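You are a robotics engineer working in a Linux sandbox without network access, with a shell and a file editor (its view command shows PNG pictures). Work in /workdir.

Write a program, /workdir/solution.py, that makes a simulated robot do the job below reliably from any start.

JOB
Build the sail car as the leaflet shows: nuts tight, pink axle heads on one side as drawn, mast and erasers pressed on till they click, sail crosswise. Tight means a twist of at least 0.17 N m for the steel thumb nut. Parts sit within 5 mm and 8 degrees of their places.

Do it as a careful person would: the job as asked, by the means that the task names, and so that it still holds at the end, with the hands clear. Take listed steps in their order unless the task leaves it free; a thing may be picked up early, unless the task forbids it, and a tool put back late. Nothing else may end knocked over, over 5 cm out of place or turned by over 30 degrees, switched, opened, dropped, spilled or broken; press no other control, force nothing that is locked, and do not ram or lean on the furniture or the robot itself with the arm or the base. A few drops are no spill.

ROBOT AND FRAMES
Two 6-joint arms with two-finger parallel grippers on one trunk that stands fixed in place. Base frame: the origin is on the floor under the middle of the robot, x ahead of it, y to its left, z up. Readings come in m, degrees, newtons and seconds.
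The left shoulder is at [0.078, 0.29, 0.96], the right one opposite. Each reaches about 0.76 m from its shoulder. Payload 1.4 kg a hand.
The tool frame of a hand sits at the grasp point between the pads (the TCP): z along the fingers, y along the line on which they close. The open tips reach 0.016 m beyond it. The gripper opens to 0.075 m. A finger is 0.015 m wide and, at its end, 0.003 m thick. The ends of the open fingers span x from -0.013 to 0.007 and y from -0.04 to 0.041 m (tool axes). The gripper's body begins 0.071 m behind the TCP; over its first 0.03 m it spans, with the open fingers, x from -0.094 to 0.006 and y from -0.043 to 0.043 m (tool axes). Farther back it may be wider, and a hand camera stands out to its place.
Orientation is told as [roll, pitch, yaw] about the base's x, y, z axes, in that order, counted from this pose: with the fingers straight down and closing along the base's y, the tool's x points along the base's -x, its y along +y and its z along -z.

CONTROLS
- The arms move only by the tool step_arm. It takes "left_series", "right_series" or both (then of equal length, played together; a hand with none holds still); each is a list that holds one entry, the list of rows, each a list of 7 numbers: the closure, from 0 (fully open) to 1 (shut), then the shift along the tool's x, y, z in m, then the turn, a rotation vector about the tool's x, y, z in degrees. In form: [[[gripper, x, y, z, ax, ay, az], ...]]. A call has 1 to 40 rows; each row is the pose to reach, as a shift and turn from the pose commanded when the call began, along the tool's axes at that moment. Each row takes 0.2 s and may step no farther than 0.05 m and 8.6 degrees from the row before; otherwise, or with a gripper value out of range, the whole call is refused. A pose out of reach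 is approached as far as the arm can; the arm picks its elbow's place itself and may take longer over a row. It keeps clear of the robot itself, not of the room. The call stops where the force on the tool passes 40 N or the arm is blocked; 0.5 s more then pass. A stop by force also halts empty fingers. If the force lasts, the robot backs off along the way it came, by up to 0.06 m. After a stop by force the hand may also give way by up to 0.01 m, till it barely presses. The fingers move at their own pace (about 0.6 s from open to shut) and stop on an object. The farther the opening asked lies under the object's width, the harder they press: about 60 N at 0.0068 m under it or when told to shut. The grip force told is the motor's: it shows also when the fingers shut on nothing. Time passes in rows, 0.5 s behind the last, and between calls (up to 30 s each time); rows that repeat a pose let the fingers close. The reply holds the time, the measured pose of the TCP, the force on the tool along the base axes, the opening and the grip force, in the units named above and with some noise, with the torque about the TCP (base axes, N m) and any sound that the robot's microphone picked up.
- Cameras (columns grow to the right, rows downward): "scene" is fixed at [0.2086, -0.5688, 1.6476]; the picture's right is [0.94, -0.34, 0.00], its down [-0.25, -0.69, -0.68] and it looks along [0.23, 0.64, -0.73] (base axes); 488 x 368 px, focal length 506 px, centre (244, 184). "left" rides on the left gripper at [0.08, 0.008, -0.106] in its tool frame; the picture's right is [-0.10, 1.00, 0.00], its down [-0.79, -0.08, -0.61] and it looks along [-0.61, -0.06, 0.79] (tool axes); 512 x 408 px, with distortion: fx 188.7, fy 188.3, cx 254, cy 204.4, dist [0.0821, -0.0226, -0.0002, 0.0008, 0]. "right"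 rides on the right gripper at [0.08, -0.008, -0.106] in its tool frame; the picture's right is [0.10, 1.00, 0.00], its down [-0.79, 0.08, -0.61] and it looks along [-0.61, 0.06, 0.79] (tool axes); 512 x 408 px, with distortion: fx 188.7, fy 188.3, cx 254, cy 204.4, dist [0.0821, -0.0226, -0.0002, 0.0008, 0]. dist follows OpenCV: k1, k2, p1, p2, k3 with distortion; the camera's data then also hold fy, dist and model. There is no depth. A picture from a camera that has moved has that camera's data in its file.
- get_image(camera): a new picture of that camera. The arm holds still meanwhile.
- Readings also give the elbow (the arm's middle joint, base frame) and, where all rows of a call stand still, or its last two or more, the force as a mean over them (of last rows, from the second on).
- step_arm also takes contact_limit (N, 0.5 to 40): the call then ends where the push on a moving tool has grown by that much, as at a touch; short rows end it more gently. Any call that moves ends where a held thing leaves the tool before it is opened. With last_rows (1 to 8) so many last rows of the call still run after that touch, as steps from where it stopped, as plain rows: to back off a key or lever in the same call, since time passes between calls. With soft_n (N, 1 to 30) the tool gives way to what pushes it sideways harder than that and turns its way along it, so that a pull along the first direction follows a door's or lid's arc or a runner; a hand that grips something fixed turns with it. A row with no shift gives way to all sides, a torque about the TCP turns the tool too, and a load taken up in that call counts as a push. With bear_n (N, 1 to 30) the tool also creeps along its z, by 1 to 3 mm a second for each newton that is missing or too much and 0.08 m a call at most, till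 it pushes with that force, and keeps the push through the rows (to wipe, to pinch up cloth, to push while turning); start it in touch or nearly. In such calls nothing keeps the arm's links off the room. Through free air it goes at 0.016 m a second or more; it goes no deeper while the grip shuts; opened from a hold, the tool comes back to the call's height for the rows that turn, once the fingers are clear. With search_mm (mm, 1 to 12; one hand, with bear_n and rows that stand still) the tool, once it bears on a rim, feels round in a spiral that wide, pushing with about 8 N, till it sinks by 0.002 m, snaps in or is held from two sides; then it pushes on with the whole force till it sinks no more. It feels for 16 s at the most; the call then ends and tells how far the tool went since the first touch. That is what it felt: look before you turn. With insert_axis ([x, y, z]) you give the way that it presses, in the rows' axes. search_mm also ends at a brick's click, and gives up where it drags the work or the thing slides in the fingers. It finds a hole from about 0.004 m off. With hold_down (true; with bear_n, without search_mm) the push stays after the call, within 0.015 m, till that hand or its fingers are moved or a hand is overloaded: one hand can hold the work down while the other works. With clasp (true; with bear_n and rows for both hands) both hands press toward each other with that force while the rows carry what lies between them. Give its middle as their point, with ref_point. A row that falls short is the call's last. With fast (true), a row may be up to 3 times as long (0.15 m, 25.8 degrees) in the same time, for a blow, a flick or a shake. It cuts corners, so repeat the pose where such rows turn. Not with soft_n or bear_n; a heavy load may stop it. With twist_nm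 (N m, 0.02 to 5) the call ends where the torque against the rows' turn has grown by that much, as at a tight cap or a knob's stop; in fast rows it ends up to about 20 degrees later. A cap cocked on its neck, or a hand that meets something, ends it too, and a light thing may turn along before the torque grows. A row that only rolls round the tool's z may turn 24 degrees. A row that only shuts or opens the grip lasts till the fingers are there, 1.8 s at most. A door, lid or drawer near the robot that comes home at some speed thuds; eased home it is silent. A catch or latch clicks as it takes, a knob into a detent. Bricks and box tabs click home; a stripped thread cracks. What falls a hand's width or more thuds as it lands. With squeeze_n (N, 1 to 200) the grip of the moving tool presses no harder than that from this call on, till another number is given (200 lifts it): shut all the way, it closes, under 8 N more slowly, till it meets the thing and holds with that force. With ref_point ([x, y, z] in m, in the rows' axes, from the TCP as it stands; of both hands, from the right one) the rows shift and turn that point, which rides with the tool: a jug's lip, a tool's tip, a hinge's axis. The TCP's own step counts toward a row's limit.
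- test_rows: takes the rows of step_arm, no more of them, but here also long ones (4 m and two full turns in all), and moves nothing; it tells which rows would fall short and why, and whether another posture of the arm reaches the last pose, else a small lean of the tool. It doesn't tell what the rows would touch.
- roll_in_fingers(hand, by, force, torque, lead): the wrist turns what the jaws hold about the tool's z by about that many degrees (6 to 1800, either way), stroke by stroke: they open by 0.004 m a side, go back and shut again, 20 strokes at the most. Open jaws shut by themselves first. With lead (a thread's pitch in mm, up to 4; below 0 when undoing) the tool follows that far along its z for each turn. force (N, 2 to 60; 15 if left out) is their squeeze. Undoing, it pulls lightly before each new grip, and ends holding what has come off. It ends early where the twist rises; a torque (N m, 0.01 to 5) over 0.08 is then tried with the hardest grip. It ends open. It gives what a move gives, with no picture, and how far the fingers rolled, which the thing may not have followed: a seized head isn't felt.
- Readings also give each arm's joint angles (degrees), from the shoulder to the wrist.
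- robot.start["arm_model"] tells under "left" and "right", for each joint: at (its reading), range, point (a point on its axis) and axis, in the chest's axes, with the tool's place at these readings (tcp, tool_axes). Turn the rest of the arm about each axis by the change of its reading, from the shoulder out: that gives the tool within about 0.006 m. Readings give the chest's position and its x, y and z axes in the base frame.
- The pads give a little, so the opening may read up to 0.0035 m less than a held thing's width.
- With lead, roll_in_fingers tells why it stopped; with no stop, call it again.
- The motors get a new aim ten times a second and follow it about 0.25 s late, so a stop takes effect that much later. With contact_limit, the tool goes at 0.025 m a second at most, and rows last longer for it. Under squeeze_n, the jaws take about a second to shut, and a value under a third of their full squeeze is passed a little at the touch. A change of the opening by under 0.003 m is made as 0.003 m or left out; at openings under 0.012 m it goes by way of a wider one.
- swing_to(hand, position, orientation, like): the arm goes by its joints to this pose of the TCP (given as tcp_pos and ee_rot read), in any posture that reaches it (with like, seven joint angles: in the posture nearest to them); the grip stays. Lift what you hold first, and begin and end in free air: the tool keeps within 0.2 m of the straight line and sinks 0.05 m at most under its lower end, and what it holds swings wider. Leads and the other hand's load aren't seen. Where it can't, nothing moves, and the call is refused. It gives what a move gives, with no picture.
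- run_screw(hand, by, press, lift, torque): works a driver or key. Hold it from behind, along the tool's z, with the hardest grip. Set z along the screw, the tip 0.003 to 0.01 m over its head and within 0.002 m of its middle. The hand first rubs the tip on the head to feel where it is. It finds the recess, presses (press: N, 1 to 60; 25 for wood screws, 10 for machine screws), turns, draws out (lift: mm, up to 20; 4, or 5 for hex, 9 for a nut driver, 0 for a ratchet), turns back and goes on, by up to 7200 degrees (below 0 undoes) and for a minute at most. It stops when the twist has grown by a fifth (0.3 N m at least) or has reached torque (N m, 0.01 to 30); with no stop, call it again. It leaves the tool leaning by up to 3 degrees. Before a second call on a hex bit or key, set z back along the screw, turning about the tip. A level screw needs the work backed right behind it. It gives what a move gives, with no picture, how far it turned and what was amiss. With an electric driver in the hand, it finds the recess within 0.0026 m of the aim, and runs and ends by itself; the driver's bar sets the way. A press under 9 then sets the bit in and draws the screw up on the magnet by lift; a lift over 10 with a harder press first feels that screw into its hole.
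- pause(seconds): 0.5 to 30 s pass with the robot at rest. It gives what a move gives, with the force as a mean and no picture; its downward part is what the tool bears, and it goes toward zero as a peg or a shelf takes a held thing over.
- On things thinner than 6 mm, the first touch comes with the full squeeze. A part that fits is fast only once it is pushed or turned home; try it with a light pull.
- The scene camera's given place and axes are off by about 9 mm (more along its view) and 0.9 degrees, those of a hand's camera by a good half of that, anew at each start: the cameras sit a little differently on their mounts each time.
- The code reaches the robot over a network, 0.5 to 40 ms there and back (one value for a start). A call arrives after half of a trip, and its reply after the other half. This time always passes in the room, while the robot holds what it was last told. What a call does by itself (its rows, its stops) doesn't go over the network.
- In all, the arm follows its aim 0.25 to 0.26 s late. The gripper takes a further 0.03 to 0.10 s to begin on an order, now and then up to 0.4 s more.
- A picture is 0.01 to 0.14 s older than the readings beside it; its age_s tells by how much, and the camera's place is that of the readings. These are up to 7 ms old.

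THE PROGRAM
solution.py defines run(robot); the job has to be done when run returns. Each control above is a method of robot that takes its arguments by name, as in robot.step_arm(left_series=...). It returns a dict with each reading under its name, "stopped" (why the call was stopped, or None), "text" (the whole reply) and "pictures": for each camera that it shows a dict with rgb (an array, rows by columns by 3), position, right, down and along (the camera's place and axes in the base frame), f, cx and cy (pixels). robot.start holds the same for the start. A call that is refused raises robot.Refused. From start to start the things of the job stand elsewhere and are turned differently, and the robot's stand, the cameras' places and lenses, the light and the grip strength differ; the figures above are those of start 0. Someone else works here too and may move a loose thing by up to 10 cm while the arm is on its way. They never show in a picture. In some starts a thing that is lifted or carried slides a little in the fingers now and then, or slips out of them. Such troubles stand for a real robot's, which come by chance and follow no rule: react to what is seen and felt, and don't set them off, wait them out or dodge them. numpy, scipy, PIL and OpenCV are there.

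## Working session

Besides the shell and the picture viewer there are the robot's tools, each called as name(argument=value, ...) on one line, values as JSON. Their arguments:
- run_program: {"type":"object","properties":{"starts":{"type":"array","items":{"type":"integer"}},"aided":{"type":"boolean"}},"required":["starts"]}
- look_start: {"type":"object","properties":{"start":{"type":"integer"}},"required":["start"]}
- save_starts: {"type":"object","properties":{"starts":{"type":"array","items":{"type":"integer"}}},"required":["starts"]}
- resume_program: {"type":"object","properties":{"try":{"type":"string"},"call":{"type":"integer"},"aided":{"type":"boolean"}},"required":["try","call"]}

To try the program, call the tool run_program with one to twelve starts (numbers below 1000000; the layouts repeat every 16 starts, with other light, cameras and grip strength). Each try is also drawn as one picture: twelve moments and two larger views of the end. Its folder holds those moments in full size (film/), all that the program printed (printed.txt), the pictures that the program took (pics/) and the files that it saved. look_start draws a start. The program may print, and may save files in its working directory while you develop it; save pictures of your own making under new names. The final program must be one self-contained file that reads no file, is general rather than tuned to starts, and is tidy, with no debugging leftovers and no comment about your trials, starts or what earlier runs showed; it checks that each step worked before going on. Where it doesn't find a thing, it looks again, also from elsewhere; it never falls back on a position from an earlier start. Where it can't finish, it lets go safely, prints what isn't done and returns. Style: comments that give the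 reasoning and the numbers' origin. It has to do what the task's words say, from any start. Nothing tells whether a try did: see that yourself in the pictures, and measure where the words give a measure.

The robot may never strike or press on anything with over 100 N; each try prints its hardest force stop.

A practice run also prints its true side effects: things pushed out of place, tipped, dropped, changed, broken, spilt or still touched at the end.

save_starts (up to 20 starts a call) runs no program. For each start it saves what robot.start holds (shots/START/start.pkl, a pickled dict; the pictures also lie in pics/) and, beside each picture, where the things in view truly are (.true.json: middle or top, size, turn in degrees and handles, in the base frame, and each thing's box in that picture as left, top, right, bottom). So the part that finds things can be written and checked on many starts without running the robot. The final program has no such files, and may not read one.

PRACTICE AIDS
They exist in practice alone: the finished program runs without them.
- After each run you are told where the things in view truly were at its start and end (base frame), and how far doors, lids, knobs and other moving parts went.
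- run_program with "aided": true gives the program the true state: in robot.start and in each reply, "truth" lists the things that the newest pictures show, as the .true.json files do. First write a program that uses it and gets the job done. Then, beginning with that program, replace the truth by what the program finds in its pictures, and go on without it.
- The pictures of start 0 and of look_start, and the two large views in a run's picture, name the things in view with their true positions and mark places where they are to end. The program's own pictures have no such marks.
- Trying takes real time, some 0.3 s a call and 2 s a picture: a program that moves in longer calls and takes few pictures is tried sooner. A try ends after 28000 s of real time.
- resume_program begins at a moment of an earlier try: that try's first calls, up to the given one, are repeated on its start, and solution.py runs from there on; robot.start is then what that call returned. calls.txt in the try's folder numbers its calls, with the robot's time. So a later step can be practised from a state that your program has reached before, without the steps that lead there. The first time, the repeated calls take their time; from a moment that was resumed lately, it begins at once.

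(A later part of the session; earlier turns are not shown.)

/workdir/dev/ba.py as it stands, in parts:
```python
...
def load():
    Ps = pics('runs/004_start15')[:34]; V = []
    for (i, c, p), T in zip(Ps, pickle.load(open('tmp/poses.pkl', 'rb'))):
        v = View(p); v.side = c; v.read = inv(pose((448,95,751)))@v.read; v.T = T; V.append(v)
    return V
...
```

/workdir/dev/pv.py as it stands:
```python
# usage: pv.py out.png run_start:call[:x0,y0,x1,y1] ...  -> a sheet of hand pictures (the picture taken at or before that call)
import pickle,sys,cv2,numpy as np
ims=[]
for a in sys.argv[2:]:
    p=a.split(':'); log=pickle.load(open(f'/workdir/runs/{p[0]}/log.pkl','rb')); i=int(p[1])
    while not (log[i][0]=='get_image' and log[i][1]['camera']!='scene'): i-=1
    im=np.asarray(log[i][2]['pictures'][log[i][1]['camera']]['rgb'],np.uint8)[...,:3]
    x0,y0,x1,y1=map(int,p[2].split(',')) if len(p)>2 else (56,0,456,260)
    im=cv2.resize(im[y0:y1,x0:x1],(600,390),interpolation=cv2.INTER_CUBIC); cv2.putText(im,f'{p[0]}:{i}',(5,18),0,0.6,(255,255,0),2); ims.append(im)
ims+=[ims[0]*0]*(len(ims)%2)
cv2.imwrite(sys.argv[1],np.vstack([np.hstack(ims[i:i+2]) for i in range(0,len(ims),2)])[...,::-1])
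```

```bash
cd /workdir; cat src/d_kit.py | sed -n 1,300p | cut -c1-170
```

```text
# ---------------------------------------------------------------------------------------------
# The kit. Its sizes were measured in close-up pictures. The board's frame has its origin in the
# middle of the board's top, x toward the car's nose, y to the car's left and z up.
# ---------------------------------------------------------------------------------------------

# Colours as they look on a face that points up and on one that points sideways.
SLATE, TABLE = ((90, 116, 127), (70, 60, 45)), ((176, 178, 143), (105, 105, 80))
PLY, GROOVE = ((188, 190, 158), (70, 66, 46)), ((115, 116, 95), (70, 65, 45))
WOOD, CORK = ((137, 119, 87), (70, 58, 38)), ((128, 115, 83), (86, 79, 53))
TYRE, BLUE = ((172, 189, 170), (112, 127, 110)), ((38, 68, 138), (27, 47, 92))
GREEN, YELLOW = ((59, 152, 93), (35, 92, 51)), ((189, 181, 62), (134, 126, 35))
PINK, CEDAR = ((182, 131, 169), (120, 77, 106)), ((183, 175, 131), (140, 127, 92))
PURPLE, WHITE = ((108, 80, 162), (73, 51, 113)), ((202, 218, 215), (131, 144, 142))
RED, ORANGE = ((172, 60, 55), (126, 43, 39)), ((197, 132, 51), (128, 76, 28))
GREY, HOLE = ((55, 62, 66), (35, 40, 40)), ((35, 35, 30), (30, 30, 25))

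TABLE_TOP = -11.0           # the board is 11 mm thick
BOARD_HEIGHT = 751.0        # of its top, over the floor
CHASSIS_TOP, DECK_TOP, STUD_TOP = 32.0, 40.0, 52.0
STUD_X, AXLE_X, MAST_X = 28.0, 58.0, 102.5
WHEEL_Y, WHEEL_RADIUS, HUB_HALF = 47.5, 25.5, 11.1
AXLE_LENGTH, HEAD_LENGTH, MAST_LENGTH, COLLAR_TOP = 159.5, 14.0, 162.0, 60.0
NUT_HEIGHT, ERASER_LENGTH, SAIL_HEIGHT = 14.0, 37.0, 75.0
WHEEL_STORES = ((0, 190), (0, 270), (-25, -190), (-25, -270))
HUB_STORES = ((50, -190), (50, -270))
AXLE_STORES = (-120, 120)

# How far off a thing may be, in mm and degrees: lying level or tilted; just found, flat or propped on others;
# between the pads; in the cradle; or nudged.
LEVEL, TILTED = spread(1.5, 1.5, 0.3, 0.5, 0.5, 3), spread(2, 2, 0.7, 6, 6, 6)
FLAT, PROPPED = spread(1.8, 1.8, 0.3, 0.5, 0.5, 6.7), spread(4, 4, 4, 7, 7, 7)
SNUG, SLIPPED = spread(1, 0.4, 1, 0.6, 2, 0.6), spread(5, 0.5, 5, 1.5, 12, 1.5)
CRADLED, ASTRAY = spread(0.4, 0.4, 0.05, 0.05, 0.05, 0.3), spread(5, 5, 2, 3, 3, 8)


def fence(x, y, half_x, half_y, bar, height):
    """Four low bars round a part's place."""
    x0, x1, y0, y1, z = x - half_x, x + half_x, y - half_y, y + half_y, (0, height)
    return [box((x0, x0 + bar), (y0, y1), z, WOOD), box((x1 - bar, x1), (y0, y1), z, WOOD),
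            box((x0 + bar, x1 - bar), (y0, y0 + bar), z, WOOD), box((x0 + bar, x1 - bar), (y1 - bar, y1), z, WOOD)]


def make_board():
    """The board with its label, the chassis' cradle, and the holders of the other parts."""
    solids = [box((-150, 150), (-350, 350), (TABLE_TOP, 0), SLATE), box((-145, -131), (-60, 60), (0, 0.2), WHITE),
              box((-97.6, -85.7), (-24, 24), (0, 22), WOOD), box((121, 132.6), (-24, 24), (0, 22), WOOD),
              box((-85.7, 121), (-24, 24), (0, 14), WOOD), box((107.3, 132.7), (-182.7, -157.3), (0, 22), WOOD),
              rod(0, 7.4, 4.7, 4.7, WOOD, (125, 105)), rod(0, 19, 4.5, 4.5, WOOD, (120, -275))]
    for s in (-1, 1):
        solids.append(box((-25.8, 25.8), (s * 35.8, s * 45.4), (0, 26), WOOD))
        solids.append(box((-145, -85), (-255 + s * 46, -255 + s * 53.7), (0, 8), WOOD))
        for x in (-AXLE_X, AXLE_X):
            solids += fence(x, s * WHEEL_Y, 22, 11.7, 3.3, 5.8)
    for x, y in WHEEL_STORES:
        solids += fence(x, y, 22, 12, 3.1, 5.8)
    for x, y in HUB_STORES:
        solids += fence(x, y, 12, 23.1, 3.2, 3.2)
    for x, y in itertools.product(AXLE_STORES, (205, 285)):
        for x0, x1, top in ((-14, -5.6, 16.7), (-5.6, 5.6, 12), (5.6, 14, 16.7)):
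            solids.append(box((x + x0, x + x1), (y - 3.8, y + 3.8), (0, top), WOOD))
    return Thing('board', solids)


def make_table():
    """The table round the board, and the room taken by the leaning leaflet and by the tub behind the board."""
    leaflet = [(x + 0.75 * (z - TABLE_TOP), y, z) for x in (180, 230) for y in (-400, 400) for z in (TABLE_TOP, 260)]
    return Thing('table', [box((-197, 400), (-520, 480), (TABLE_TOP - 25, TABLE_TOP), TABLE, False),
                           Hull(leaflet, (BEYOND, BEYOND), False),
                           box((142, 400), (-650, -372), (TABLE_TOP, 100), (BEYOND, BEYOND), False)])


def make_shelf():
    """The plate that carries the arms, in the chest's frame, with the margin that test_rows shows the robot to keep."""
    return Thing('shelf', [box((-90, 166), (-440, 440), (-172, -100), GREY, False)])


def ground(points):
    """The height of the board or the table under the points."""
    return np.where((np.abs(points[..., :2]) <= (150, 350)).all(-1), 0, TABLE_TOP)


def make_chassis():
    width, height, a, b = (-35, 35), (14.5, CHASSIS_TOP), AXLE_X - 5.8, AXLE_X + 5.8
    solids = [box(x, width, height, PLY) for x in ((-85, -b), (-a, a), (b, 85))]
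    solids += [box((85, 120), (-20, 20), height, PLY), rod(31, CHASSIS_TOP + 0.05, 5.75, 5.75, HOLE, (MAST_X, 0))]
    for s in (-1, 1):
        solids += [box((s * a, s * b), width, (14.5, 21), GROOVE), rod(CHASSIS_TOP, STUD_TOP, 3, 3, STEEL, (s * STUD_X, 0))]
    return Thing('chassis', solids)


def spins(step, flips=False):
    """Turns about a part's own z, so many degrees apart; with `flips` also with that axis reversed."""
    turns = [pose(R=spin(2, a)) for a in np.arange(0, 360, step)]
    return np.array(turns + [pose(R=spin(0, 180)) @ T for T in turns if flips])


def grasp(point, pitch, depth, frame=np.eye(3)):
    """
    A tool pose in a part's frame. The fingers close along the frame's y and come down its z, pitched about
    y. The part's `point` lies between the pads, `depth` from their tips and in the middle of their width.
    """
    R = frame @ spin(1, -pitch) @ DOWN
    return pose(point - R @ [1 - 0.3 * max(depth - 6, 0), 0, TIP - depth], R)


def bite(height, pitch, depth):
    """A grasp across a rod along z. The pads reach `depth` past its axis, and cover it evenly round that height."""
    R = spin(1, -pitch) @ DOWN
    corners = np.array([(7.2, 0, 0), (7.2, 0, TIP), (-5.2, 0, TIP), (-18.5, 0, 0)]) @ R.T
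    past = corners[:, 0] * np.sign(R[0, 2])
    past += depth - past.max()
    ends = [a + (b - a) * u / (u - v) for a, b, u, v in zip(corners, np.roll(corners, 1, 0), past, np.roll(past, 1))
            if (u > 0) != (v > 0)]
    return pose(height * Z - np.mean(ends, 0), R)


class Part(Thing):
    """
    A loose part. likes: the poses in which it looks the same. grasps: rows of (tool pose, width between the
    pads, cost). squeeze: in N. rests: how it can lie on a flat top. way_out: the lift that frees it.
    leans: poses from which it falls onto a rest. flips: the ways up that look the same, though one counts as upright.
    excess: pads that stay so much farther apart than its width hold something else.
    It is known once it has been seen; merit tells how good the likeness was from close by. It is fitted when it
    has been seen in its place on the car, and fast when it can't come off: screwed tight, clicked home or on its axle.
    """

    def __init__(self, name, solids, T, likes, grasps, squeeze, rests, way_out=20.0):
        super().__init__(name, solids, T)
        self.likes, self.squeeze, self.rests, self.way_out = likes, squeeze, rests, way_out
        self.grasps, self.widths, self.costs = (np.array(column) for column in zip(*grasps))
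        self.round = len(likes) > 4
        self.store, self.known = T, T is not None
        self.merit = self.stored = self.known
        self.doubt, self.roomy, self.leans, self.excess = LEVEL, {}, [], 2.5
        self.fast, self.flips = False, np.eye(4)[None]

    def nearest(self, place):
        """Of the poses that look like `place`, the one nearest to the part's own."""
        like = max(place @ self.likes, key=lambda T: (T[:3, :3] * self.T[:3, :3]).sum())
        return pose(like[:3, 3], turn(swing(self.axis, like[:3, 2])) @ self.T[:3, :3]) if self.round else like

    def ends(self):
        """Two points near the ends of its longest side."""
        size = self.high - self.low
        return apply(self.T, self.middle + np.outer((-0.45, 0.45), size * np.eye(3)[size.argmax()]))

    def lose(self):
        self.known = self.merit = self.fitted = self.fast
        self.stored = False

    def squash(self, share):
        """Shows the part as it looks when the pads, which close along its y, leave it this share of its width."""


class Eraser(Part):

    def squash(self, share):
        self._edges = None
        for solid in self.solids:
            solid.scale = np.array([1, min(share, 1), 1])


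def make_deck():
    solids = [box((-80, 80), (-28, 28), (-4, 4), GREEN)]
    solids += [rod(-4.05, 4.05, 4.3, 4.3, HOLE, (x, 0)) for x in (-STUD_X, STUD_X)]
    grasps = [(grasp(x * X, pitch, depth), 56, abs(depth - 3) / 2 + x / 10)
              for pitch in range(-45, 46, 5) for depth in (0, 1, 2, 3) for x in (0, 50)]
    # One that leans on something is taken by its faces, and let go aslant where it can fall flat.
    grasps += [(grasp(x * X + 24 * Y, pitch, 6, spin(0, -90)), 8, 8 + x / 20) for pitch in range(-45, 46, 15) for x in (0, 30, 60)]
    deck = Part('deck', solids, pose((-115, -255, 12), spin(2, 90)), spins(180, True), grasps, 25, [pose(4 * Z)])
    deck.leans = [pose(height * Z, spin(0, slant)) for slant, height in ((35, 19.5), (50, 24))]
    return deck


def make_nut():
    """A twelve-sided head, 10 mm high, on a boss. The origin lies halfway up the whole."""
    half = NUT_HEIGHT / 2
    solids = [rod(-3, half, 11.85, 11.85, STEEL), rod(-half, -3, 7, 7, STEEL), rod(-half - 0.05, half + 0.05, 3.5, 3.5, HOLE)]
    grasps = [(grasp(2 * Z, pitch, depth), 23.5, (6 - depth) / 2) for pitch in range(-180, 180, 5) for depth in (2, 4, 6)]
    # One that lies on its head is turned over in two goes, by way of its side. For that the hand has to lean far
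    # over, and so to take it high up. Let go 12 degrees short of its side, it falls onto it.
    grasps += [(grasp(-1 * Z, s * pitch, 2), 23.5, 3) for pitch in range(125, 160, 5) for s in (-1, 1)]
    nut = Part('nut', solids, None, spins(10), grasps, 20, [pose(half * Z), along(half * Z, -Z), along(11.7 * Z, X)])
    nut.leans = [pose(13 * Z, spin(1, 102))]
    return nut


def make_wheel(x, y):
    solids = [rod(-5.9, 5.9, WHEEL_RADIUS, WHEEL_RADIUS, TYRE), rod(-6, 6, 25, 25, BLUE),
              rod(-HUB_HALF, HUB_HALF, 9.2, 9.2, CORK), rod(-HUB_HALF - 0.05, HUB_HALF + 0.05, 6.3, 6.3, HOLE)]
    # By the faces, between the rim and the hub; a wheel that has fallen over only by the tyre.
    grasps = [(grasp(radius * Y, pitch, depth, spin(0, -90)), 13, (pitch / 30) ** 2 + 2 * (5 - depth))
              for pitch in range(-40, 41, 10) for radius, depth in ((19, 5), (22, 4))]
    grasps += [(grasp(0 * Z, pitch, 4), 51, 6) for pitch in range(-60, 61, 10)]
    rests = [along(WHEEL_RADIUS * Z, X), pose(12.8 * Z, spin(1, 16))]
    return Part('wheel', solids, along((x, y, WHEEL_RADIUS), Y), spins(10, True), grasps, 20, rests)


def pencil(start, length, radius, paint):
    """A pencil's shaft from `start` on, its sharpened cone and its lead."""
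    return [rod(start, length - 15, radius, radius, paint), rod(length - 15, length - 4.4, radius, 2.3, CEDAR),
            rod(length - 4.4, length, 2.3, 0.8, HOLE if paint is YELLOW else paint)]


def make_axle(x):
    solids = [rod(0, HEAD_LENGTH, 8.5, 8.5, PINK), rod(-1.3, 0, 7, 7, PINK)] + pencil(HEAD_LENGTH, AXLE_LENGTH, 5.1, YELLOW)
    # By the head's outer end, so that the pads stay clear of the wheel's hub when it is all the way in.
    grasps = [(bite(height, pitch, depth), 15.7, (5 - height) / 3 + (8 - depth) / 4)
              for pitch in range(-140, 141, 10) if abs(pitch) > 30 for height in (-2.5, 0, 2.5, 5) for depth in (5, 8)]
    # One that lies with its head out of reach is taken by its shaft and laid down otherwise.
    grasps += [(bite(height, s * pitch, 3.5), 10, 12) for pitch in (50, 70, 90, 110, 130) for s in (-1, 1) for height in (45, 90)]
    axle = Part('axle', solids, along((x, 318.7, 17.1), -Y), spins(10), grasps, 40, [along(8.6 * Z, (1, 0, -0.025))])
    axle.excess = 1.0       # the wheel's hub beside the soft head reads only 1.6 mm wider
    return axle


def make_eraser(name, paint, T):
    """A cap eraser: its opening lies at the origin, and z runs to its closed end."""
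    solids = [rod(0, 28.5, 8.3, 8.3, paint), rod(28.5, ERASER_LENGTH, 8.3, 3.8, paint),
              rod(-0.05, 1, 6.6, 6.6, 0.55 * np.array(paint))]
    # At the far edge a hand has to lean by 45 degrees: less is out of reach, and more puts its camera on the board.
    grasps = [(bite(height, s * pitch, depth), 16.5, abs(height - 19) / 4 + (5.5 - depth) ** 2 / 4) for s in (-1, 1)
              for pitch in (*range(40, 141, 10), 45, 135) for height in (15, 19) for depth in (2.8, 5.5)]
    # Where no hand gets across it, it is taken by its ends and laid down otherwise.
    grasps += [(grasp(ERASER_LENGTH / 2 * Z, pitch, 4, spin(0, -90)), ERASER_LENGTH, 8) for pitch in range(-45, 46, 5)]
    return Eraser(name, solids, T, spins(10), grasps, 12, [along(8.3 * Z, X)])


def make_mast():
    solids = pencil(0, MAST_LENGTH, 5.35, PURPLE) + [rod(COLLAR_TOP - 5, COLLAR_TOP, 7.6, 7.6, TYRE)]
    # The lower the grasp, the less a slant in the fingers moves the foot.
    grasps = [(grasp(height * Z, pitch, 12), 10, height / 30)
              for pitch in range(-130, 131, 10) for height in range(40, 131, 10) if abs(height - COLLAR_TOP) > 15]
    # A mast that lies on the board leaves room for the fingertips only.
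    grasps += [(bite(height, s * pitch, 4), 10, 5 + height / 30)
               for pitch in range(45, 136, 9) for s in (-1, 1) for height in (40, 75, 90, 110, 130)]
    return Part('mast', solids, pose((120, -170, 0)), spins(10), grasps, 60, [along(9 * Z, (1, 0, -0.025))], 35)


def make_sail():
    height = (0, SAIL_HEIGHT)
    solids = [box((-0.9, 0.9), (-45.6, 45.6), height, WHITE), rod(*height, 7.2, 7.2, WHITE),
              rod(-0.05, SAIL_HEIGHT + 0.05, 5.6, 5.6, HOLE)]
    solids += [box((-1, 1), (s * 18.8, s * 34.3), height, RED) for s in (-1, 1)]
    # By the tube, a finger on either side of the card, which lets them close up to 20 degrees askew.
    grasps = [(grasp(level * Z, pitch, 7, spin(2, 90 + skew)), 14.5, (skew / 10) ** 2)
              for pitch in range(-100, 101, 5) for skew in range(-20, 21, 10) for level in (62, 69)]
    # One that has fallen flat lies on its tube and an edge. The pads take as much of the tube as stands out of the card.
    grasps += [(shifted(bite(height, pitch, 2), -3.3 * X), 14.5, 6 + abs(90 - pitch) / 10)
               for pitch in range(55, 126, 5) for height in (37.5, 55)]
    sail = Part('sail', solids, pose((120, -275, 0)), spins(180), grasps, 10, [np.eye(4), pose(7.2 * Z, spin(1, 90) @ spin(2, 8))], 40)
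    sail.flips = np.array([np.eye(4), pose(SAIL_HEIGHT * Z, spin(0, 180))])
    return sail


# ---------------------------------------------------------------------------------------------
# A hand's shape, in the tool frame of the left one; the right one is its mirror image in y.
# ---------------------------------------------------------------------------------------------

TIP = 15.5          # the fingertips reach this far beyond the TCP
FULL_GAP = 75.0

# The fingers' outline as the hand's camera sees it: the finger's side (0: the rail), and the corners.
OUTLINE = ((-1, ((7.25, -1.66, 11.77), (7.43, -6.22, -14.96), (7.77, -23.03, -56.2), (6.3, -24.52, -63.27), (-40, -24.09, -63.42))),
           (-1, ((-53.45, -1.75, -41.74), (-18.3, 0, -0.18), (-5.13, 0, 14.53), (6.95, 0, 13.65))),
           (1, ((-41.98, 25.21, -69.89), (3.92, 24.64, -70.3), (7.11, 22.29, -51.8), (7.73, 6.48, -15.38), (6.21, 2.38, 13.69))),
           (1, ((3.01, 0, 14.53), (-5.62, 0, 14.79), (-18.73, 0, 0.04), (-49.49, 1.84, -36.65))),
           (1, ((7.16, -12.2, -65.35), (6.92, -31.99, -65.25))),
           (0, ((-0.68, -1.3, -71.55), (-0.47, -19.4, -71.66))))


def make_finger(outward):
    """A thin wedge at the tip and a thick one behind it; the pad lies in the plane y = 0."""
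    waist = [(7.5, 0, -15), (7.5, 6.5, -15), (-31, 0, -15), (-31, 3, -15)]
    tip = [(x, y, TIP) for x in (7.2, -5.2) for y in (0, 2.4)]
    root = [(7.5, 23, -54), (7, 25, -70), (7, 0, -70), (-42, 25, -70), (-78, 0, -70), (-78, 3, -70)]
    heel = [(x, y, z) for x, z in ((-55, -44), (-55, -70), (-96, -70), (-96, -62)) for y in (0, 8)]
    return Thing('finger', [Hull(np.array(corners) * [1, outward, 1], GREY, False)
                            for corners in (waist + tip, waist + root, heel)])


def make_palm(side):
    """The gripper's body, its motor, and the camera on its stick."""
    camera = list(itertools.product((-18, 18), (-17, 17), (-32, 2))) @ spin(1, 37.5)
    return Thing('palm', [box((-94, 7), (-47, 47), (-101, -65), GREY, False),
                          rod(-150, -101, 36, 36, GREY, (-ASIDE, 0), False),
                          Round((-15, 0, -135), (85, 8 * side, -126), 7, 7, GREY, False),
                          Hull(camera + [80, 8 * side, -106], GREY, False)])


def make_link(length, radius):
    return Thing('link', [rod(-radius, length + radius, radius, radius, (BEYOND, BEYOND), seen=False)])
```

```bash
cd /workdir; cat dev/show.sh; cat dev/drops.py; cat dev/job1.py; for s in 208 211; do echo == $s; cat runs/030_start$s/printed.txt | head -30; done
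```

```text
#!/bin/bash
# usage: show.sh run_start from-pattern lines [width]
awk -v p="$2" '$0 ~ p {f=1} f' /workdir/runs/$1/dbg.txt | sed -E 's/ x\[[^]]*\]//g; s/^(#[0-9]+) t[0-9]+ c[0-9]+ /\1 /; s/  +/ /g; s/\[ /[/g; s/ lag.*//; s/ n[0-9]+//g' | head -$3 | cut -c1-${4:-200}

# Practice only: lets parts fall out of the fingers early in their first carry, to try the recovery.
DROP = {}      # start: (words, chance)
_R = np.random.default_rng(my_start() or 0)
_carry0, _send0, _rows0 = Handling.carry, Moving.send, Arm.rows
def _carry(self, plan):
    words, chance = DROP.get(my_start(), ([], 0))
    if any(w == plan.part.name for w in words) and not getattr(plan.part, 'dropped', False) and not (BASE[0] and not REDROP):
        plan.part.dropped = True
        if _R.random() < chance: plan.arm.doom = (0, int(_R.integers(3, 6))) if _R.random() < 0.12 else (1, int(_R.integers(2, 7)))
    try: _carry0(self, plan)
    finally: plan.arm.doom = None
REDROP = False
def _send(self, series, **options):
    arm = next(iter(series))
    if not arm.load or not getattr(arm, 'doom', None): return _send0(self, series, **options)
    calls_left, row = arm.doom
    if calls_left:
        arm.doom = calls_left - 1, row
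        return _send0(self, series, **options)
    arm.doom, arm.open_from = None, min(row, len(series[arm]) - 1)
    try: _send0(self, {arm: (series[arm] + series[arm][-1:] * 3)[:row + 3]})
    except Slip: pass
    arm.open_from = None
    _send0(self, {arm: [arm.aim] * 6})
    dbg('DROPPED', arm.load.name, 'row', row, 'gap %.1f' % arm.gap)
    raise Slip('dropped on purpose')
def _rows(self, aims):
    rows = _rows0(self, aims)
    if getattr(self, 'open_from', None) is not None:
        for r in rows[self.open_from:]: r[0] = float(max(0, 1 - (self.width + 14) / 75))
    return rows
Handling.carry, Moving.send, Arm.rows = _carry, _send, _rows
# A step that keeps failing is left out, so that the later ones are still tried.
def _build(self):
    goes, troubled, steps, skipped = collections.Counter(), None, self.steps, set()
    self.steps = lambda: [(name, done or name in skipped, step) for name, done, step in steps()]
    needs = {'deck': ['nut', 'axle', 'hub'], 'wheel': ['axle', 'hub'], 'axle': ['hub'], 'the mast$': ['sail', 'mast eraser'], 'the sail$': ['crosswise']}
    while self.undone():
        name, step = self.undone()[0]
        goes[name] += 1
        missing = [p for p in self.parts if not p.known]
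        if goes[name] > 4 or (goes[name] > 2 and missing and LASTBAD[0] and 'nowhere' in LASTBAD[0]):
            dbg('SKIPPED', name); print('SKIPPED', name); skipped.add(name)
            skipped.update(n for k, v in needs.items() if re.search(k, name) for n, _, _ in steps() if any(w in n for w in v))
            for p in missing: p.known, p.merit, p.T = True, 1, pose((0, 0, -500))
            continue
        troubled = self.attempt(name, step, troubled, goes[name] - 1)
    with contextlib.suppress(Trouble): self.recover(True)
    print('END, skipped:', sorted(skipped))
LASTBAD = [None]
_ti0 = Trouble.__init__
def _ti2(self, *a): _ti0(self, *a); LASTBAD[0] = str(a[0])
Trouble.__init__ = _ti2
Building.build = _build
_seek0 = Seeing.seek
def _seek(self, part):
    fresh = not (part.known and part.merit >= 0.8)
    if fresh and getattr(part, 'dropped', False): checkpoint(self, 'seek%d' % calls())
    _seek0(self, part)
    if fresh: dbg('FOUND', part.name, r1(part.centre), np.round(part.axis, 2))
Seeing.seek = _seek
# Saves each hunt for a dropped part, for offline work on the finder.
HUNTS = []
_hunt0 = Seeing.hunt
def _hunt(self, view, part):
    if getattr(part, 'dropped', False):
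        i = max(i for i, l in enumerate(LOG) if l[0] == 'get_image' and l[1]['camera'] == view.arm.name)
        ts = [((np.array(u['centre']) - np.r_[CENTRE[my_start() % 16], .751]) * 1000, u.get('yaw'), u.get('tilt')) for u in LOG[i][2].get('truth', []) if _TN.get(part.name, part.name) in u['name']]
        HUNTS.append(pickle.dumps(dict(call=calls(), part=self.parts.index(part), arm=view.arm.name, T=view.T, picture=LOG[i][2]['pictures'][view.arm.name], truth=ts,
            chassis=self.chassis.T, parts=[{k: getattr(p, k) for k in _PART} for p in self.parts],
            arms=[dict({k: getattr(a, k, None) for k in _ARM + ('gap',)}, flaws=dict(a.flaws.__dict__), load=self.parts.index(a.load) if a.load else None) for a in self.arms])))
        with open('hunts.pkl', 'wb') as f: pickle.dump((START[0], HUNTS), f)
    return _hunt0(self, view, part)
Seeing.hunt = _hunt
ALL = ['deck', 'nut', 'wheel', 'axle', 'hub eraser', 'mast', 'sail', 'mast eraser']
for s in range(207, 260):
    DROP[s], JOBS[s] = ((['axle', 'hub eraser'], 1), CAR) if s % 3 == 0 else ((['mast', 'sail'], 1), ['mast', 'sail'])
== 208
At the mast: dropped on purpose.
At the mast: the mast is not between the pads.
At the mast: the mast does not find its way in.
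At the mast: no way to take the mast to its place.
SKIPPED the mast
END, skipped: ['the mast', 'the mast eraser', 'the sail', 'the sail crosswise']
== 211
At the mast: dropped on purpose.
At the mast: something holds the left hand up.
At the mast: stopped in row 6 (left hand): the held thing left the tool; the commanded pose is now the measured one.
At the mast: the mast does not find its way in.
SKIPPED the mast
END, skipped: ['the mast', 'the mast eraser', 'the sail', 'the sail crosswise']
```

```bash
cd /workdir; cat dev/full.py | head -150
```

```text
# The whole job with checkpoints; JOBS may limit a start to the steps whose names hold one of the words.
def run(robot):
    robot = Rec(robot)
    try:
        if JOBS.get(my_start()) == 'probe': return probe(robot)
        c, extra = restore(Building, robot)
        words, attempt, steps = JOBS.get(my_start()), c.attempt, c.steps
        c.steps = lambda: [(name, done or bool(i and words and not any(w in name for w in words)), step) for i, (name, done, step) in enumerate(steps())]
        def go(name, step, troubled, n):
            i = [s[0] for s in steps()].index(name)
            dbg('=== STEP', i, name, 'go', n)
            bad = attempt(name, step, troubled, n)
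            tr(c, ['scene'], *[n for k, v in NAMES.items() if k in name for n in v])
            if not bad: checkpoint(c, '%d' % i, step=i)
            return bad
        c.attempt = go
        c.build()
        dbg('END')
    except Exception as e:
        dbg(traceback.format_exc()[-900:]); print('CRASHED', repr(e))
    finally:
        dump()
NAMES = {'deck': ['deck'], 'nut': ['nut'], 'room': ['orange'], 'wheel': ['wheel'], 'axle': ['axle', 'wheel'], 'hub': ['hub', 'axle'], 'the mast': ['mast', 'chassis'], 'sail': ['card']}
def _pt(self, o, arm, *a, **k): tr(self, [arm.name], arm.load.name.split()[0][:4], *['wheel'] * (arm.load.name == 'axle'), *['axle'] * ('hub' in arm.load.name), near=lambda p: abs(p[1]) < 170)
_wrap(Building, 'snap', _pt); _wrap(Fitting, 'feed', _pt)
def probe(robot):
    """Where does the robot refuse to go near its body? Rows in toward the chest, with random tool orientations."""
    c, out, rng = Building(robot), [], np.random.default_rng(0)
    for arm in c.arms: c.anchor(arm)
    for n in range(700):
        arm = c.arms[n % 2]
        while True:
            R = spin(2, rng.uniform(-120, 120)) @ spin(0, rng.normal() * 25) @ spin(1, -rng.uniform(-30, 80)) @ spin(2, rng.uniform(-110, 110)) @ DOWN
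            y, z = arm.side * rng.uniform(-150, 400), rng.uniform(-215, -120)
            T = np.array([pose((x, y, z), R) for x in np.arange(450, 200, -10.0)])
            q, spare = solve_joints(T, arm.side)
            ok = (spare > 5) & (q > LOWEST - 5).all(1) & (q < HIGHEST + 5).all(1)
            if ok[:10].all(): break
        k = len(ok) if ok.all() else ok.argmin()
        aims = list(np.linspace(arm.aim, q[0], 9)[1:-1]) + list(q[:k])
        try: text = robot.test_rows(**{arm.name + '_series': [arm.rows(aims)]})['text']
        except robot.Refused as e: text = 'REFUSED ' + str(e)
        out.append((arm.side, np.array(aims), text))
    pickle.dump(out, open('probe.pkl', 'wb'))
CAR = ['deck', 'room', 'wheel', 'axle', 'hub']
TOP = ['deck', 'nut', 'mast', 'sail']
JOBS = {}
```

```bash
cd /workdir; dev/show.sh 030_start208 "DROPPED" 75 190 | grep -v '^#[0-9]* step_arm' | head -70
```

```text
#23 DROPPED mast row 6 gap 0.0
#23 !!! Slip dropped on purpose _ti2<_send<follow<travel<carry<_carry
#24 TRUTH pencil [84 -9 37] y19.0 t90 | eraser [-15 -75 8] y169.0 t90 | chassis [17 0 33] y-90.0 t0
#24 === STEP 13 the mast go 1
#26 grip left 28.0 gap 27.9
#28 checkpoint seek28
#30 L7 l 0.80
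#30 hunt mast True 0.87 [83. -7.5 38.1] [-0.34 0.94 0.02] True
#30 FOUND mast [83. -7.5 38.1] [-0.34 0.94 0.02]
#30 TAKE mast left cost 19.3 z src [0.64 -0.52 -0.57] dst [0.54 0.45 -0.71] at [102.5 0. 17. ] g [12.1 0. 45.9] q [38. 66. 59. 40. 136. -106.]
#32 L8 l 0.71 | mast 0.61/0.61 t0.87 p[110.6 -84.5 36.9] z[-0.34 0.94 0.02] E[-1 1 1]
#32 L9 l 0.71 | mast 0.53/0.00 t0.87 p[110.6 -84.5 36.9] z[-0.34 0.94 0.02] E[-1 1 1]
#33 home [-0.3 0.4 0.5] [0.1 0.2 0. ]
#38 home [-1.1 0.2 -2.2] [0.2 0.1 0.1]
#39 grip left 0 60 gap 0.0
#40 grip left 28.0 gap 27.9
#41 !!! Trouble the mast is not between the pads _ti2<take<g<carry<_carry<bring
#42 TRUTH pencil [82 -73 7] y-95.0 t92 | eraser [-15 -75 8] y168.0 t90 | chassis [17 0 33] y-90.0 t0
#42 === STEP 13 the mast go 2
#43 checkpoint seek43
#45 L10 l 0.91
#45 hunt mast True 0.82 [81.1 -72.3 8.9] [-1. 0.06 0.01] False
#47 L11 l 0.84
#47 hunt mast True 1.03 [82.4 -73.1 8. ] [-1. 0.06 0. ] False
#49 L12 l 0.88
#49 hunt mast True 1.06 [82.2 -72.8 7. ] [-1. 0.06 -0.02] True
#49 FOUND mast [82.2 -72.8 7. ] [-1. 0.06 -0.02]
#49 TAKE mast left cost 23.4 z src [0.61 0.11 -0.78] dst [0.62 0.52 -0.59] at [102.5 0. 17. ] g [12.8 0. 79.6] q [40. 63. 63. 36. 145. -107.]
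#51 L13 l 0.83 | mast 0.62/0.62 t0.88 p[163.1 -77.4 9.7] z[-1. 0.06 -0.03] E[0 0 0]
#51 L14 l 0.83 | mast 0.64/0.00 t0.87 p[163.1 -77.4 9.7] z[-1. 0.06 -0.03] E[0 0 0]
#52 home [0.4 -0.5 0.4] [-0.1 -0.3 -0.1]
#53 home [0.3 0. 0.8] [0.1 -0.2 0.1]
#54 grip left 0 60 gap 8.8
#57 L15 l 0.88 | mast 0.85/0.85 t0.86 p[100.7 -0.4 36.1] z[-0.15 0.06 0.99] E[0 0 1] | chassis 0.86/0.86 t0.94 p[-0.1 -0.2 0. ] z[0. 0. 1.] E[0 0 0]
#60 home [-0.4 0.6 -0.5] [0. 0.2 0. ]
#61 short l 3.5 [-5.3 -2.5 3.5] [-2. 0. -140.7]
#64 L16 l 0.88 | mast 0.78/0.78 t0.76 p[107.1 2.1 32.6] z[-0.23 0. 0.97] E[-2 -2 0] | chassis 0.89/0.89 t0.96 p[0. -0.1 0. ] z[0. 0. 1.] E[0 0 0]
#64 !!! NoWay no place from which the right hand sees it _ti2<watch<check_hold<hook_in<fit_mast<attempt
#64 !!! NoWay no place from which the right hand sees it _ti2<watch<check_hold<hook_in<fit_mast<attempt
#67 L17 l 0.88 r 0.87 | mast 0.93/0.93 t0.80 p[109.9 4.1 32.3] z[-0.25 -0.01 0.97] E[0 1 -1] | chassis 0.83/0.83 t0.69 p[0.1 0. 0. ] z[0. 0. 1.] E[1 0 0]
#72 home [-0.1 0.8 -1. ] [0.6 -1.5 -0.4]
#73 short l 13.5 [-1.1 -1. 13.5] [0.3 -0.3 -141.7]
#76 L18 l 0.89 | mast 0.79/0.79 t0.83 p[101. -0.4 31.4] z[-0.16 0.06 0.99] E[0 0 -1] | chassis 0.90/0.90 t0.96 p[0. -0.1 0. ] z[0. 0. 1.] E[1 0 0]
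#79 home [0. 0.5 0.4] [0.1 -0.2 0. ]
#80 short l 12.5 [-2.2 1.5 12.5] [0. -0.3 -141.8]
#83 L19 l 0.88 | mast 0.70/0.70 t0.78 p[107. 0.2 32.1] z[-0.18 0.05 0.98] E[1 0 -1] | chassis 0.92/0.92 t0.95 p[-0.1 -0.1 0. ] z[0. 0. 1.] E[0 0 0]
#83 L20 l 0.88 | mast 0.79/0.00 t0.78 p[107. 0.3 32.1] z[-0.18 0.05 0.98] E[1 0 -1]
#86 home [-0.6 0.2 -0.6] [0.2 -0.8 -0.3]
#87 short l 13.1 [-0.6 -1. 13.1] [-0.1 0.2 -142.2]
#90 L21 l 0.88 | mast 0.83/0.83 t0.81 p[101.6 -1.4 33. ] z[-0.17 0.05 0.98] E[0 1 -1] | chassis 0.91/0.91 t0.97 p[-0.2 -0.1 0. ] z[0. 0. 1.] E[0 0 0]
#94 home [0.6 0.4 1.7] [0. -0.5 -0.2]
#95 short l 12.3 [-2.7 -1.6 12.3] [0.2 0.5 -142.2]
#98 L22 l 0.88 | mast 0.77/0.77 t0.85 p[103.3 1.5 32.6] z[-0.15 0.06 0.99] E[1 1 -2] | chassis 0.91/0.91 t0.96 p[-0.1 -0.1 0. ] z[0. 0. 1.] E[0 0 0]
#102 home [0.6 -0.3 1. ] [-0.1 -0.1 0.2]
#103 short l 0.7 [-4.9 -1.4 0.7] [-2. -0.3 -142.6]
#104 !!! Trouble the mast does not find its way in _ti2<hook_in<fit_mast<attempt<go<_build
#105 TRUTH pencil [96 -1 116] y174.0 t5 | chassis [17 0 33] y-89.0 t0
#105 === STEP 13 the mast go 3
#106 L23 l 0.90 | mast 0.76/0.76 t0.80 p[99. 3.5 33. ] z[-0.04 -0.04 1. ] E[-1 1 -2]
#110 grip left 28.0 gap 27.9
#112 L24 l 0.74 | mast 0.59/0.59 t0.73 p[21.1 -151.3 10.8] z[-1. 0. -0.05] E[2 -1 0]
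#112 TAKE mast right cost 6.5 z src [0.35 -0. -0.94] dst [0.33 0. -0.94] at [101. -330. 9.] g [13. 0. 43.2] q [9. 53. 74. 34. 95. 4.]
#115 L25 r 0.87 | mast 0.77/0.77 t0.94 p[19.3 -150.3 10.7] z[-1. 0. -0.05] E[0 -1 0]
#116 home [0.5 -1.3 0.4] [0.2 0. 0. ]
#117 home [0.1 -0.3 0.1] [0.1 0.2 0. ]
#118 grip right 0 60 gap 9.0
#121 L26 r 0.84 | mast 0.90/0.90 t0.92 p[99.3 -331.9 45.1] z[-1. 0.01 0. ] E[0 -1 0]
#125 grip right 28.0 gap 27.9
#127 L27 r 0.82 | mast 0.79/0.79 t0.97 p[103.3 -330.7 7.9] z[-1. 0. -0.01] E[0 -1 0]
#127 TAKE mast right cost 6.4 z src [0.6 -0. -0.8] dst [0.61 0. -0.79] at [101. -330. 9.] g [12.8 0. 44.6] q [10. 43. 101. -1. 98. 4.]
```

```bash
cd /workdir; dev/show.sh 030_start211 "DROPPED" 200 190 | grep -v '^#[0-9]* step_arm' | grep -v ' home ' | head -60
```

```text
#30 DROPPED mast row 5 gap 8.3
#30 !!! Slip dropped on purpose _ti2<_send<follow<travel<carry<_carry
#31 TRUTH pencil [102 -47 80] y-53.0 t12 | eraser [50 -112 8] y-29.0 t90 | chassis [17 0 33] y-90.0 t0
#31 === STEP 13 the mast go 1
#33 L7 l 0.75 | mast 0.65/0.65 t0.63 p[121.1 -44.5 61.2] z[-0.15 0.17 0.97] E[7 16 60]
#33 L8 l 0.75 | mast 0.68/0.00 t0.63 p[121.1 -44.5 61.2] z[-0.15 0.17 0.97] E[7 16 60]
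#35 L9 l 0.80 | mast 0.70/0.70 t0.57 p[105.9 -19.9 60.6] z[0.1 0.03 0.99] E[7 1 61] | chassis 0.80/0.80 t0.97 p[-0.1 0. 0. ] z[0. 0. 1.] E[0 0 0]
#35 L10 l 0.79 | mast 0.73/0.00 t0.57 p[106. -20.1 60.6] z[0.1 0.03 0.99] E[7 1 61]
#40 !!! Trouble something holds the left hand up _ti2<home_in<g<hook_in<fit_mast<attempt
#41 TRUTH pencil [109 -14 80] y-130.0 t13 | eraser [50 -112 8] y-29.0 t90 | chassis [17 0 33] y-90.0 t0
#41 === STEP 13 the mast go 2
#43 L11 l 0.79 | mast 0.70/0.70 t0.59 p[107.8 -17.8 60. ] z[0.1 0.08 0.99] E[7 3 60]
#43 L12 l 0.79 | mast 0.73/0.00 t0.59 p[107.8 -17.8 60. ] z[0.1 0.08 0.99] E[7 3 60]
#44 said ['heard: thud', 'stopped in row 6 (left hand): the held thing left the tool; the commanded pose is now the measured one']
#45 !!! Slip stopped in row 6 (left hand): the held thing left the tool; the commanded pose is now the measured one _ti2<send<_send<follow<travel<put_down
#46 TRUTH pencil [112 103 7] y-121.0 t92 | eraser [50 -112 8] y-29.0 t90 | chassis [17 1 33] y-89.0 t0
#46 === STEP 13 the mast go 3
#47 grip left 28.0 gap 28.1
#49 checkpoint seek49
#51 L13 l 0.77
#51 hunt mast True 0.83 [111.2 103.6 7.9] [-0.79 0.62 -0.01] False
#53 L14 l 0.71
#53 hunt mast True 0.85 [112.1 103.2 7.1] [-0.78 0.62 -0.02] True
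#53 FOUND mast [112.1 103.2 7.1] [-0.78 0.62 -0.02]
#53 TAKE mast left cost 22.6 z src [0.48 -0.38 -0.8 ] dst [0.14 -0.8 -0.59] at [102.4 0. 17. ] g [12.8 0. 134.6] q [3. 60. 57. 46. 37. 111.]
#55 L15 l 0.71 | mast 0.53/0.53 t0.80 p[174.8 51.9 8.6] z[-0.78 0.62 -0.02] E[0 0 0]
#55 L16 l 0.71 | mast 0.60/0.00 t0.80 p[174.8 51.9 8.6] z[-0.78 0.62 -0.02] E[0 0 0]
#63 grip left 0 60 gap 9.0
#66 L17 l 0.84 | mast 0.81/0.81 t0.40 p[105.4 1.4 38.4] z[-0.17 0.06 0.98] E[1 0 2] | chassis 0.81/0.81 t0.99 p[0.2 -0.2 0. ] z[0. 0. 1.] E[1 -1 0]
#69 short l 2.3 [-1.5 6.2 2.3] [1.6 -0.9 99.8]
#72 L18 l 0.83 | mast 0.79/0.79 t0.31 p[106. -5.7 34.6] z[-0.16 0.1 0.98] E[0 1 2] | chassis 0.81/0.81 t0.99 p[0.3 0. 0. ] z[0. 0. 1.] E[1 0 0]
#75 L19 l 0.83 r 0.84 | mast 0.84/0.84 t0.53 p[105.8 -8.3 33.3] z[-0.16 0.11 0.98] E[0 -1 0] | chassis 0.83/0.83 t0.99 p[0.2 -0.1 0. ] z[0. 0. 1.] E[1 0 0]
#81 short l 13.8 [1. 2.2 13.8] [0. -0.1 100.1]
#84 L20 l 0.82 | mast 0.80/0.80 t0.40 p[101.6 3.1 33.6] z[-0.15 0.05 0.99] E[1 1 0] | chassis 0.80/0.80 t0.99 p[0.1 0. 0. ] z[0. 0. 1.] E[1 0 0]
#89 short l 0.6 [-3.9 8.1 0.6] [1.6 -0.9 100.6]
#92 L21 l 0.82 | mast 0.75/0.75 t0.35 p[109.4 -4.5 37.2] z[-0.17 0.09 0.98] E[0 4 -1] | chassis 0.82/0.82 t0.99 p[0.1 0.2 0. ] z[0. 0. 1.] E[1 0 0]
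#92 L22 l 0.82 | mast 0.84/0.00 t0.35 p[109.4 -4.5 37.3] z[-0.17 0.09 0.98] E[0 4 -1]
#95 short l 13.2 [2.5 1.5 13.2] [-0.2 0. 101.3]
#98 L23 l 0.82 | mast 0.73/0.73 t0.34 p[104.6 -2.2 34.9] z[-0.16 0.06 0.99] E[0 4 -1] | chassis 0.83/0.83 t0.99 p[0.1 0.2 0. ] z[0. 0. 1.] E[1 1 0]
#98 L24 l 0.82 | mast 0.84/0.00 t0.34 p[104.6 -2.2 35. ] z[-0.16 0.06 0.99] E[0 4 -1]
#100 short l 12.7 [-1.5 -0.4 12.7] [0. 0.3 101.5]
#103 L25 l 0.83 | mast 0.74/0.74 t0.36 p[105.8 -0.5 35.6] z[-0.16 0.08 0.98] E[0 4 -2] | chassis 0.83/0.83 t0.99 p[0.1 0.1 0. ] z[0. 0. 1.] E[1 0 0]
#103 L26 l 0.83 | mast 0.84/0.00 t0.36 p[105.8 -0.5 35.6] z[-0.16 0.08 0.98] E[0 4 -2]
#107 short l 0.1 [-4.1 10.5 0.1] [2.3 -0.6 102.1]
#108 !!! Trouble the mast does not find its way in _ti2<hook_in<fit_mast<attempt<go<_build
#109 TRUTH pencil [101 6 116] y-61.0 t3 | eraser [50 -112 8] y-29.0 t90 | chassis [17 0 33] y-89.0 t0
#109 SKIPPED the mast
#111 L27 l 0.81 | mast 0.70/0.70 t0.31 p[97.9 12.1 33.3] z[0.03 -0.02 1. ] E[-1 5 -1]
#111 L28 l 0.80 | mast 0.91/0.91 t0.44 p[101.7 -4.1 32.7] z[0. 0.09 1. ] E[1 -3 -2]
#115 grip left 28.0 gap 28.1
#117 L29 l 0.75 | mast 0.69/0.69 t0.72 p[80.7 319.2 10.3] z[-1. 0.01 -0.04] E[2 -1 0]
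#118 END
```

```bash
cd /workdir; dev/show.sh 030_start212 "DROPPED" 200 190 | grep -v '^#[0-9]* step_arm' | head -50
```

```text
#29 DROPPED mast row 3 gap 0.0
#29 !!! Slip dropped on purpose _ti2<_send<follow<travel<carry<_carry
#30 TRUTH pencil [210 -50 -4] y-1.0 t92 | eraser [-79 -78 8] y159.0 t90 | chassis [17 0 33] y-90.0 t0
#30 === STEP 13 the mast go 1
#31 grip right 28.0 gap 28.2
#33 checkpoint seek33
#35 L7 r 0.89
#35 hunt mast True 0.89 [180.3 -60.3 19.1] [0.14 0.98 -0.14] True
#35 FOUND mast [180.3 -60.3 19.1] [0.14 0.98 -0.14]
#35 TAKE mast right cost 7.7 z src [0.86 -0.04 -0.51] dst [-0. -0.13 -0.99] at [20. -179. 9.] g [12.1 0. 39.1] q [18. 61. 62. 61. 98. -72.]
#37 L8 r 0.74 | mast 0.73/0.73 t0.65 p[165.8 -139.9 21.6] z[0.16 0.98 -0.1 ] E[-31 -10 17]
#37 L9 r 0.74 | mast 0.81/0.00 t0.65 p[165.8 -139.9 21.6] z[0.16 0.98 -0.1 ] E[-31 -10 17]
#39 home [0.6 -0.1 0.7] [0. -0.3 0.1]
#44 home [-0.2 -0.2 0.7] [-0.1 0.4 -0.1]
#45 grip right 0 60 gap 0.0
#47 grip right 28.0 gap 28.2
#48 !!! Trouble the mast is not between the pads _ti2<take<g<carry<_carry<go_round
#49 TRUTH pencil [210 -50 -4] y-1.0 t92 | eraser [-79 -78 8] y159.0 t90 | chassis [17 0 33] y-90.0 t0
#49 === STEP 13 the mast go 2
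#50 checkpoint seek50
#52 L10 r 0.91
#52 hunt mast True 0.79 [177.5 -59.6 16.2] [0.18 0.98 -0.13] True
#52 FOUND mast [177.5 -59.6 16.2] [0.18 0.98 -0.13]
#52 TAKE mast right cost 8.4 z src [0.66 0.1 -0.74] dst [-0. -0.29 -0.96] at [20. -179. 9.] g [-13. 0. 36.8] q [11. 57. 68. 60. 107. 101.]
#54 L11 r 0.85 | mast 0.63/0.63 t0.72 p[186.7 -140.5 19.8] z[0.04 1. -0.07] E[-20 -10 18]
#54 L12 r 0.86 | mast 0.66/0.00 t0.72 p[186.7 -140.5 19.8] z[0.04 1. -0.07] E[-20 -10 18]
#55 home [-0.4 -0.5 0.4] [-0.3 0.1 -0.1]
#57 home [0.1 -0.1 -0.4] [0.1 -0.1 -0.1]
#58 grip right 0 60 gap 0.0
#59 grip right 25.5 gap 25.9
#60 !!! Trouble the mast is not between the pads _ti2<take<g<carry<_carry<go_round
#61 TRUTH pencil [210 -50 -4] y-1.0 t92 | eraser [-79 -78 8] y159.0 t90 | chassis [17 0 33] y-90.0 t0
#61 === STEP 13 the mast go 3
#62 checkpoint seek62
#64 L13 r 0.93
#64 hunt mast True 0.74 [181.3 -57.9 15.5] [0.13 0.99 -0.11] True
#66 L14 r 0.89
#66 hunt mast True 0.94 [181.5 -59.7 17.4] [0.13 0.98 -0.12] True
#66 FOUND mast [181.5 -59.7 17.4] [0.13 0.98 -0.12]
#66 TAKE mast right cost 8.3 z src [0.64 -0.02 -0.77] dst [-0. -0.13 -0.99] at [20. -179. 9.] g [12.1 0. 39.1] q [18. 61. 62. 61. 98. -72.]
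#68 L15 r 0.76 | mast 0.65/0.65 t0.66 p[180.3 -138.5 27.8] z[0.09 0.99 -0.11] E[-22 -8 23]
#68 L16 r 0.75 | mast 0.65/0.00 t0.65 p[180.3 -138.5 27.8] z[0.09 0.99 -0.11] E[-22 -8 23]
#70 home [0. -0.7 -0.5] [-0.3 0.1 0.1]
#75 home [-1.1 -0.4 -2.4] [-0.1 0.4 0. ]
#76 grip right 0 60 gap 0.0
#77 grip right 28.0 gap 28.2
#78 !!! Trouble the mast is not between the pads _ti2<take<g<carry<_carry<go_round
#79 TRUTH pencil [210 -50 -4] y-1.0 t92 | eraser [-79 -78 8] y159.0 t90 | chassis [17 0 33] y-90.0 t0
#79 SKIPPED the mast
#80 END
```

```bash
cd /workdir; python - <<'E'
import json,glob
C={0:(.498,.095),2:(.498,.095),3:(.498,.095),12:(.498,.095),1:(.498,.045),7:(.498,.045),9:(.498,.045),10:(.498,.045),4:(.498,-.005),11:(.498,-.005),5:(.448,.045),6:(.448,.095),13:(.448,.095),15:(.448,.095),8:(.448,-.005),14:(.448,.145)}
names=set()
for s in range(16):
    f=glob.glob('shots/%d/pics/*scene*.true.json'%s)
    if not f: continue
    d=json.load(open(f[0]))
    d=d if isinstance(d,list) else d.get('things',d)
    for t in d:
        names.add(t['name'])
        if any(w in t['name'] for w in ('leaf','tub','stand','easel')):
            c=t.get('centre') or t.get('middle') or t.get('top')
            print(s,t['name'],[round((c[0]-C[s][0])*1000),round((c[1]-C[s][1])*1000),round((c[2]-.751)*1000)],t.get('size'),t.get('yaw'),t.get('tilt'))
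print(names)
E
grep -n "class Relief" -A62 src/b_vision.py
```

```text
{'white hub eraser', 'purple mast pencil', 'blue car wheel', 'striped card sail', 'steel thumb nut', 'orange mast eraser', 'car chassis', 'green car deck', 'yellow axle pencil', 'sail car kit board'}
509:class Relief:
510-    """The heights of the things' tops, and what they tell of a part that has to rest on them."""
511-    CELL, SPAN = 2.0, np.array([230, 420])
512-
513-    def __init__(self, things, part):
514-        self.things, self.part, self.random, top = things, part, np.random.default_rng(0), 1e5 * Z
515-        self.points, self.normals, self.owners = part.skin(self.random)
516-        self.points = self.points - part.middle
517-        grid = np.dstack(np.broadcast_arrays(*np.ix_(*[np.arange(-span, span + 1, self.CELL) for span in self.SPAN]), 0.0))
518-        down = unit(grid.reshape(-1, 3) - top)
519-        heights = np.maximum(top[2] + render(things, top, down)[0] * down[:, 2], -50).reshape(grid.shape[:2])
520-        # Places are in doubt by a cell, so a part may be as low as the lowest top near it, or as high as the highest.
521-        self.lows, self.highs = cv2.erode(heights, np.ones((3, 3))), cv2.dilate(heights, np.ones((3, 3)))
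522-
523-    def unrest(self, points):
524-        """For each row of points: how deep each is sunk, and how far they all float."""
525-        cells = np.clip(np.rint((points[..., :2] + self.SPAN) / self.CELL).astype(int), 0, np.array(self.lows.shape) - 1)
526-        cells, z = (cells[..., 0], cells[..., 1]), points[..., 2]
527-        return np.clip(self.lows[cells] - z, 0, 6), np.maximum((z - self.highs[cells]).min(1) - 0.5, 0)
528-
529-    def lower(self, doubt):
530-        """
531-        Moves the part, within this covariance, to where it rests as low as it can: one picture hardly tells how
532-        far away it is. Returns the covariance that is left, and how unlikely it is that the part can rest there.
533-        """
534-        part, draws = self.part, self.random.multivariate_normal(np.zeros(6), doubt, 3000, method='eigh')
535-        turns = Rotation.from_rotvec(draws[:, 3:], degrees=True).as_matrix() @ part.T[:3, :3]
536-        points = np.vstack([self.points, part.wire - part.middle])
537-        sunk, gap = self.unrest(points @ turns.swapaxes(1, 2) + (part.centre + draws[:, :3])[:, None])
538-        strain = (sunk ** 2).sum(1) / 8 + gap ** 2 / 2
539-        weights = softmax(-strain - draws[:, 2] / 2)
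540-        mean = weights @ draws
541-        part.T = pose(part.centre) @ nudge(mean) @ pose(-part.centre) @ part.T
542-        return (draws - mean).T * weights @ (draws - mean) + 0.1 * doubt, np.log(len(draws)) - logsumexp(-strain)
543-
544-
545-class Patches:
546-    """Finds a part in any pose, by the patches of a picture that have its colours where the model shows others."""
547-
548-    def __init__(self, view, relief, hands):
549-        self.view, self.relief, self.eye = view, relief, view.T[:3, 3]
550-        px = np.mgrid[:view.size[1]:2, :view.size[0]:2][::-1].transpose(1, 2, 0)
551-        self.shape, self.rays = px.shape[:2], view.rays(px)
552-        self.far, behind, owner = render(relief.things + hands, self.eye, self.rays)
553-        found = tone(cv2.GaussianBlur(view.rgb, (0, 0), 1)[::2, ::2].reshape(-1, 3)) - view.arm.cast
554-        shades = np.array([np.linspace(*tone(np.array(solid.paint)), 3) for solid in relief.part.solids])
555-        misfits = (weigh(found - shades[:, :, None]) ** 2).sum(3).min(1)
556-        # For each solid and pixel: 1 if its paint fits much better than the model, below 0 if worse or not at all.
557-        self.likeness = np.clip((np.minimum((weigh(found - tone(behind)) ** 2).sum(1), 0.3) - misfits) / 0.06, -0.7, 1)
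558-        spots = self.eye + np.minimum(self.far, 1e4)[:, None] * self.rays
559-        self.likeness *= (np.abs(spots[:, :2]) < relief.SPAN).all(1) & (owner < len(relief.things))
560-
561-    def scores(self, centres, turns):
562-        """How much of the patches the part covers in each pose; less if it is sunk, floats or lies high."""
563-        relief = self.relief
564-        points = relief.points @ turns.swapaxes(1, 2) + centres[:, None]
565-        sight, px = self.eye - points, np.rint(self.view.project(points) / 2).astype(int)
566-        far, at = np.linalg.norm(sight, axis=2), np.ravel_multi_index((px[..., 1], px[..., 0]), self.shape, 'clip')
567-        areas = np.maximum((relief.normals @ turns.swapaxes(1, 2) * sight).sum(2), 0) / far ** 3
568-        shown = self.view.inside(2 * px, 0) & (70 < far) & (far < self.far[at] + 3)
569-        cover, (sunk, gap) = (areas * shown * self.likeness[relief.owners, at]).sum(1), relief.unrest(points)
570-        return cover * np.exp(-np.sign(cover) * (sunk.mean(1) + gap / 30 + centres[:, 2] / 300))
571-
```

```bash
cd /workdir; python dev/pv.py tmp/a.png 030_start212:35 030_start212:66 030_start212:68 2>&1 | tail -2
```

```text
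(no output)
```

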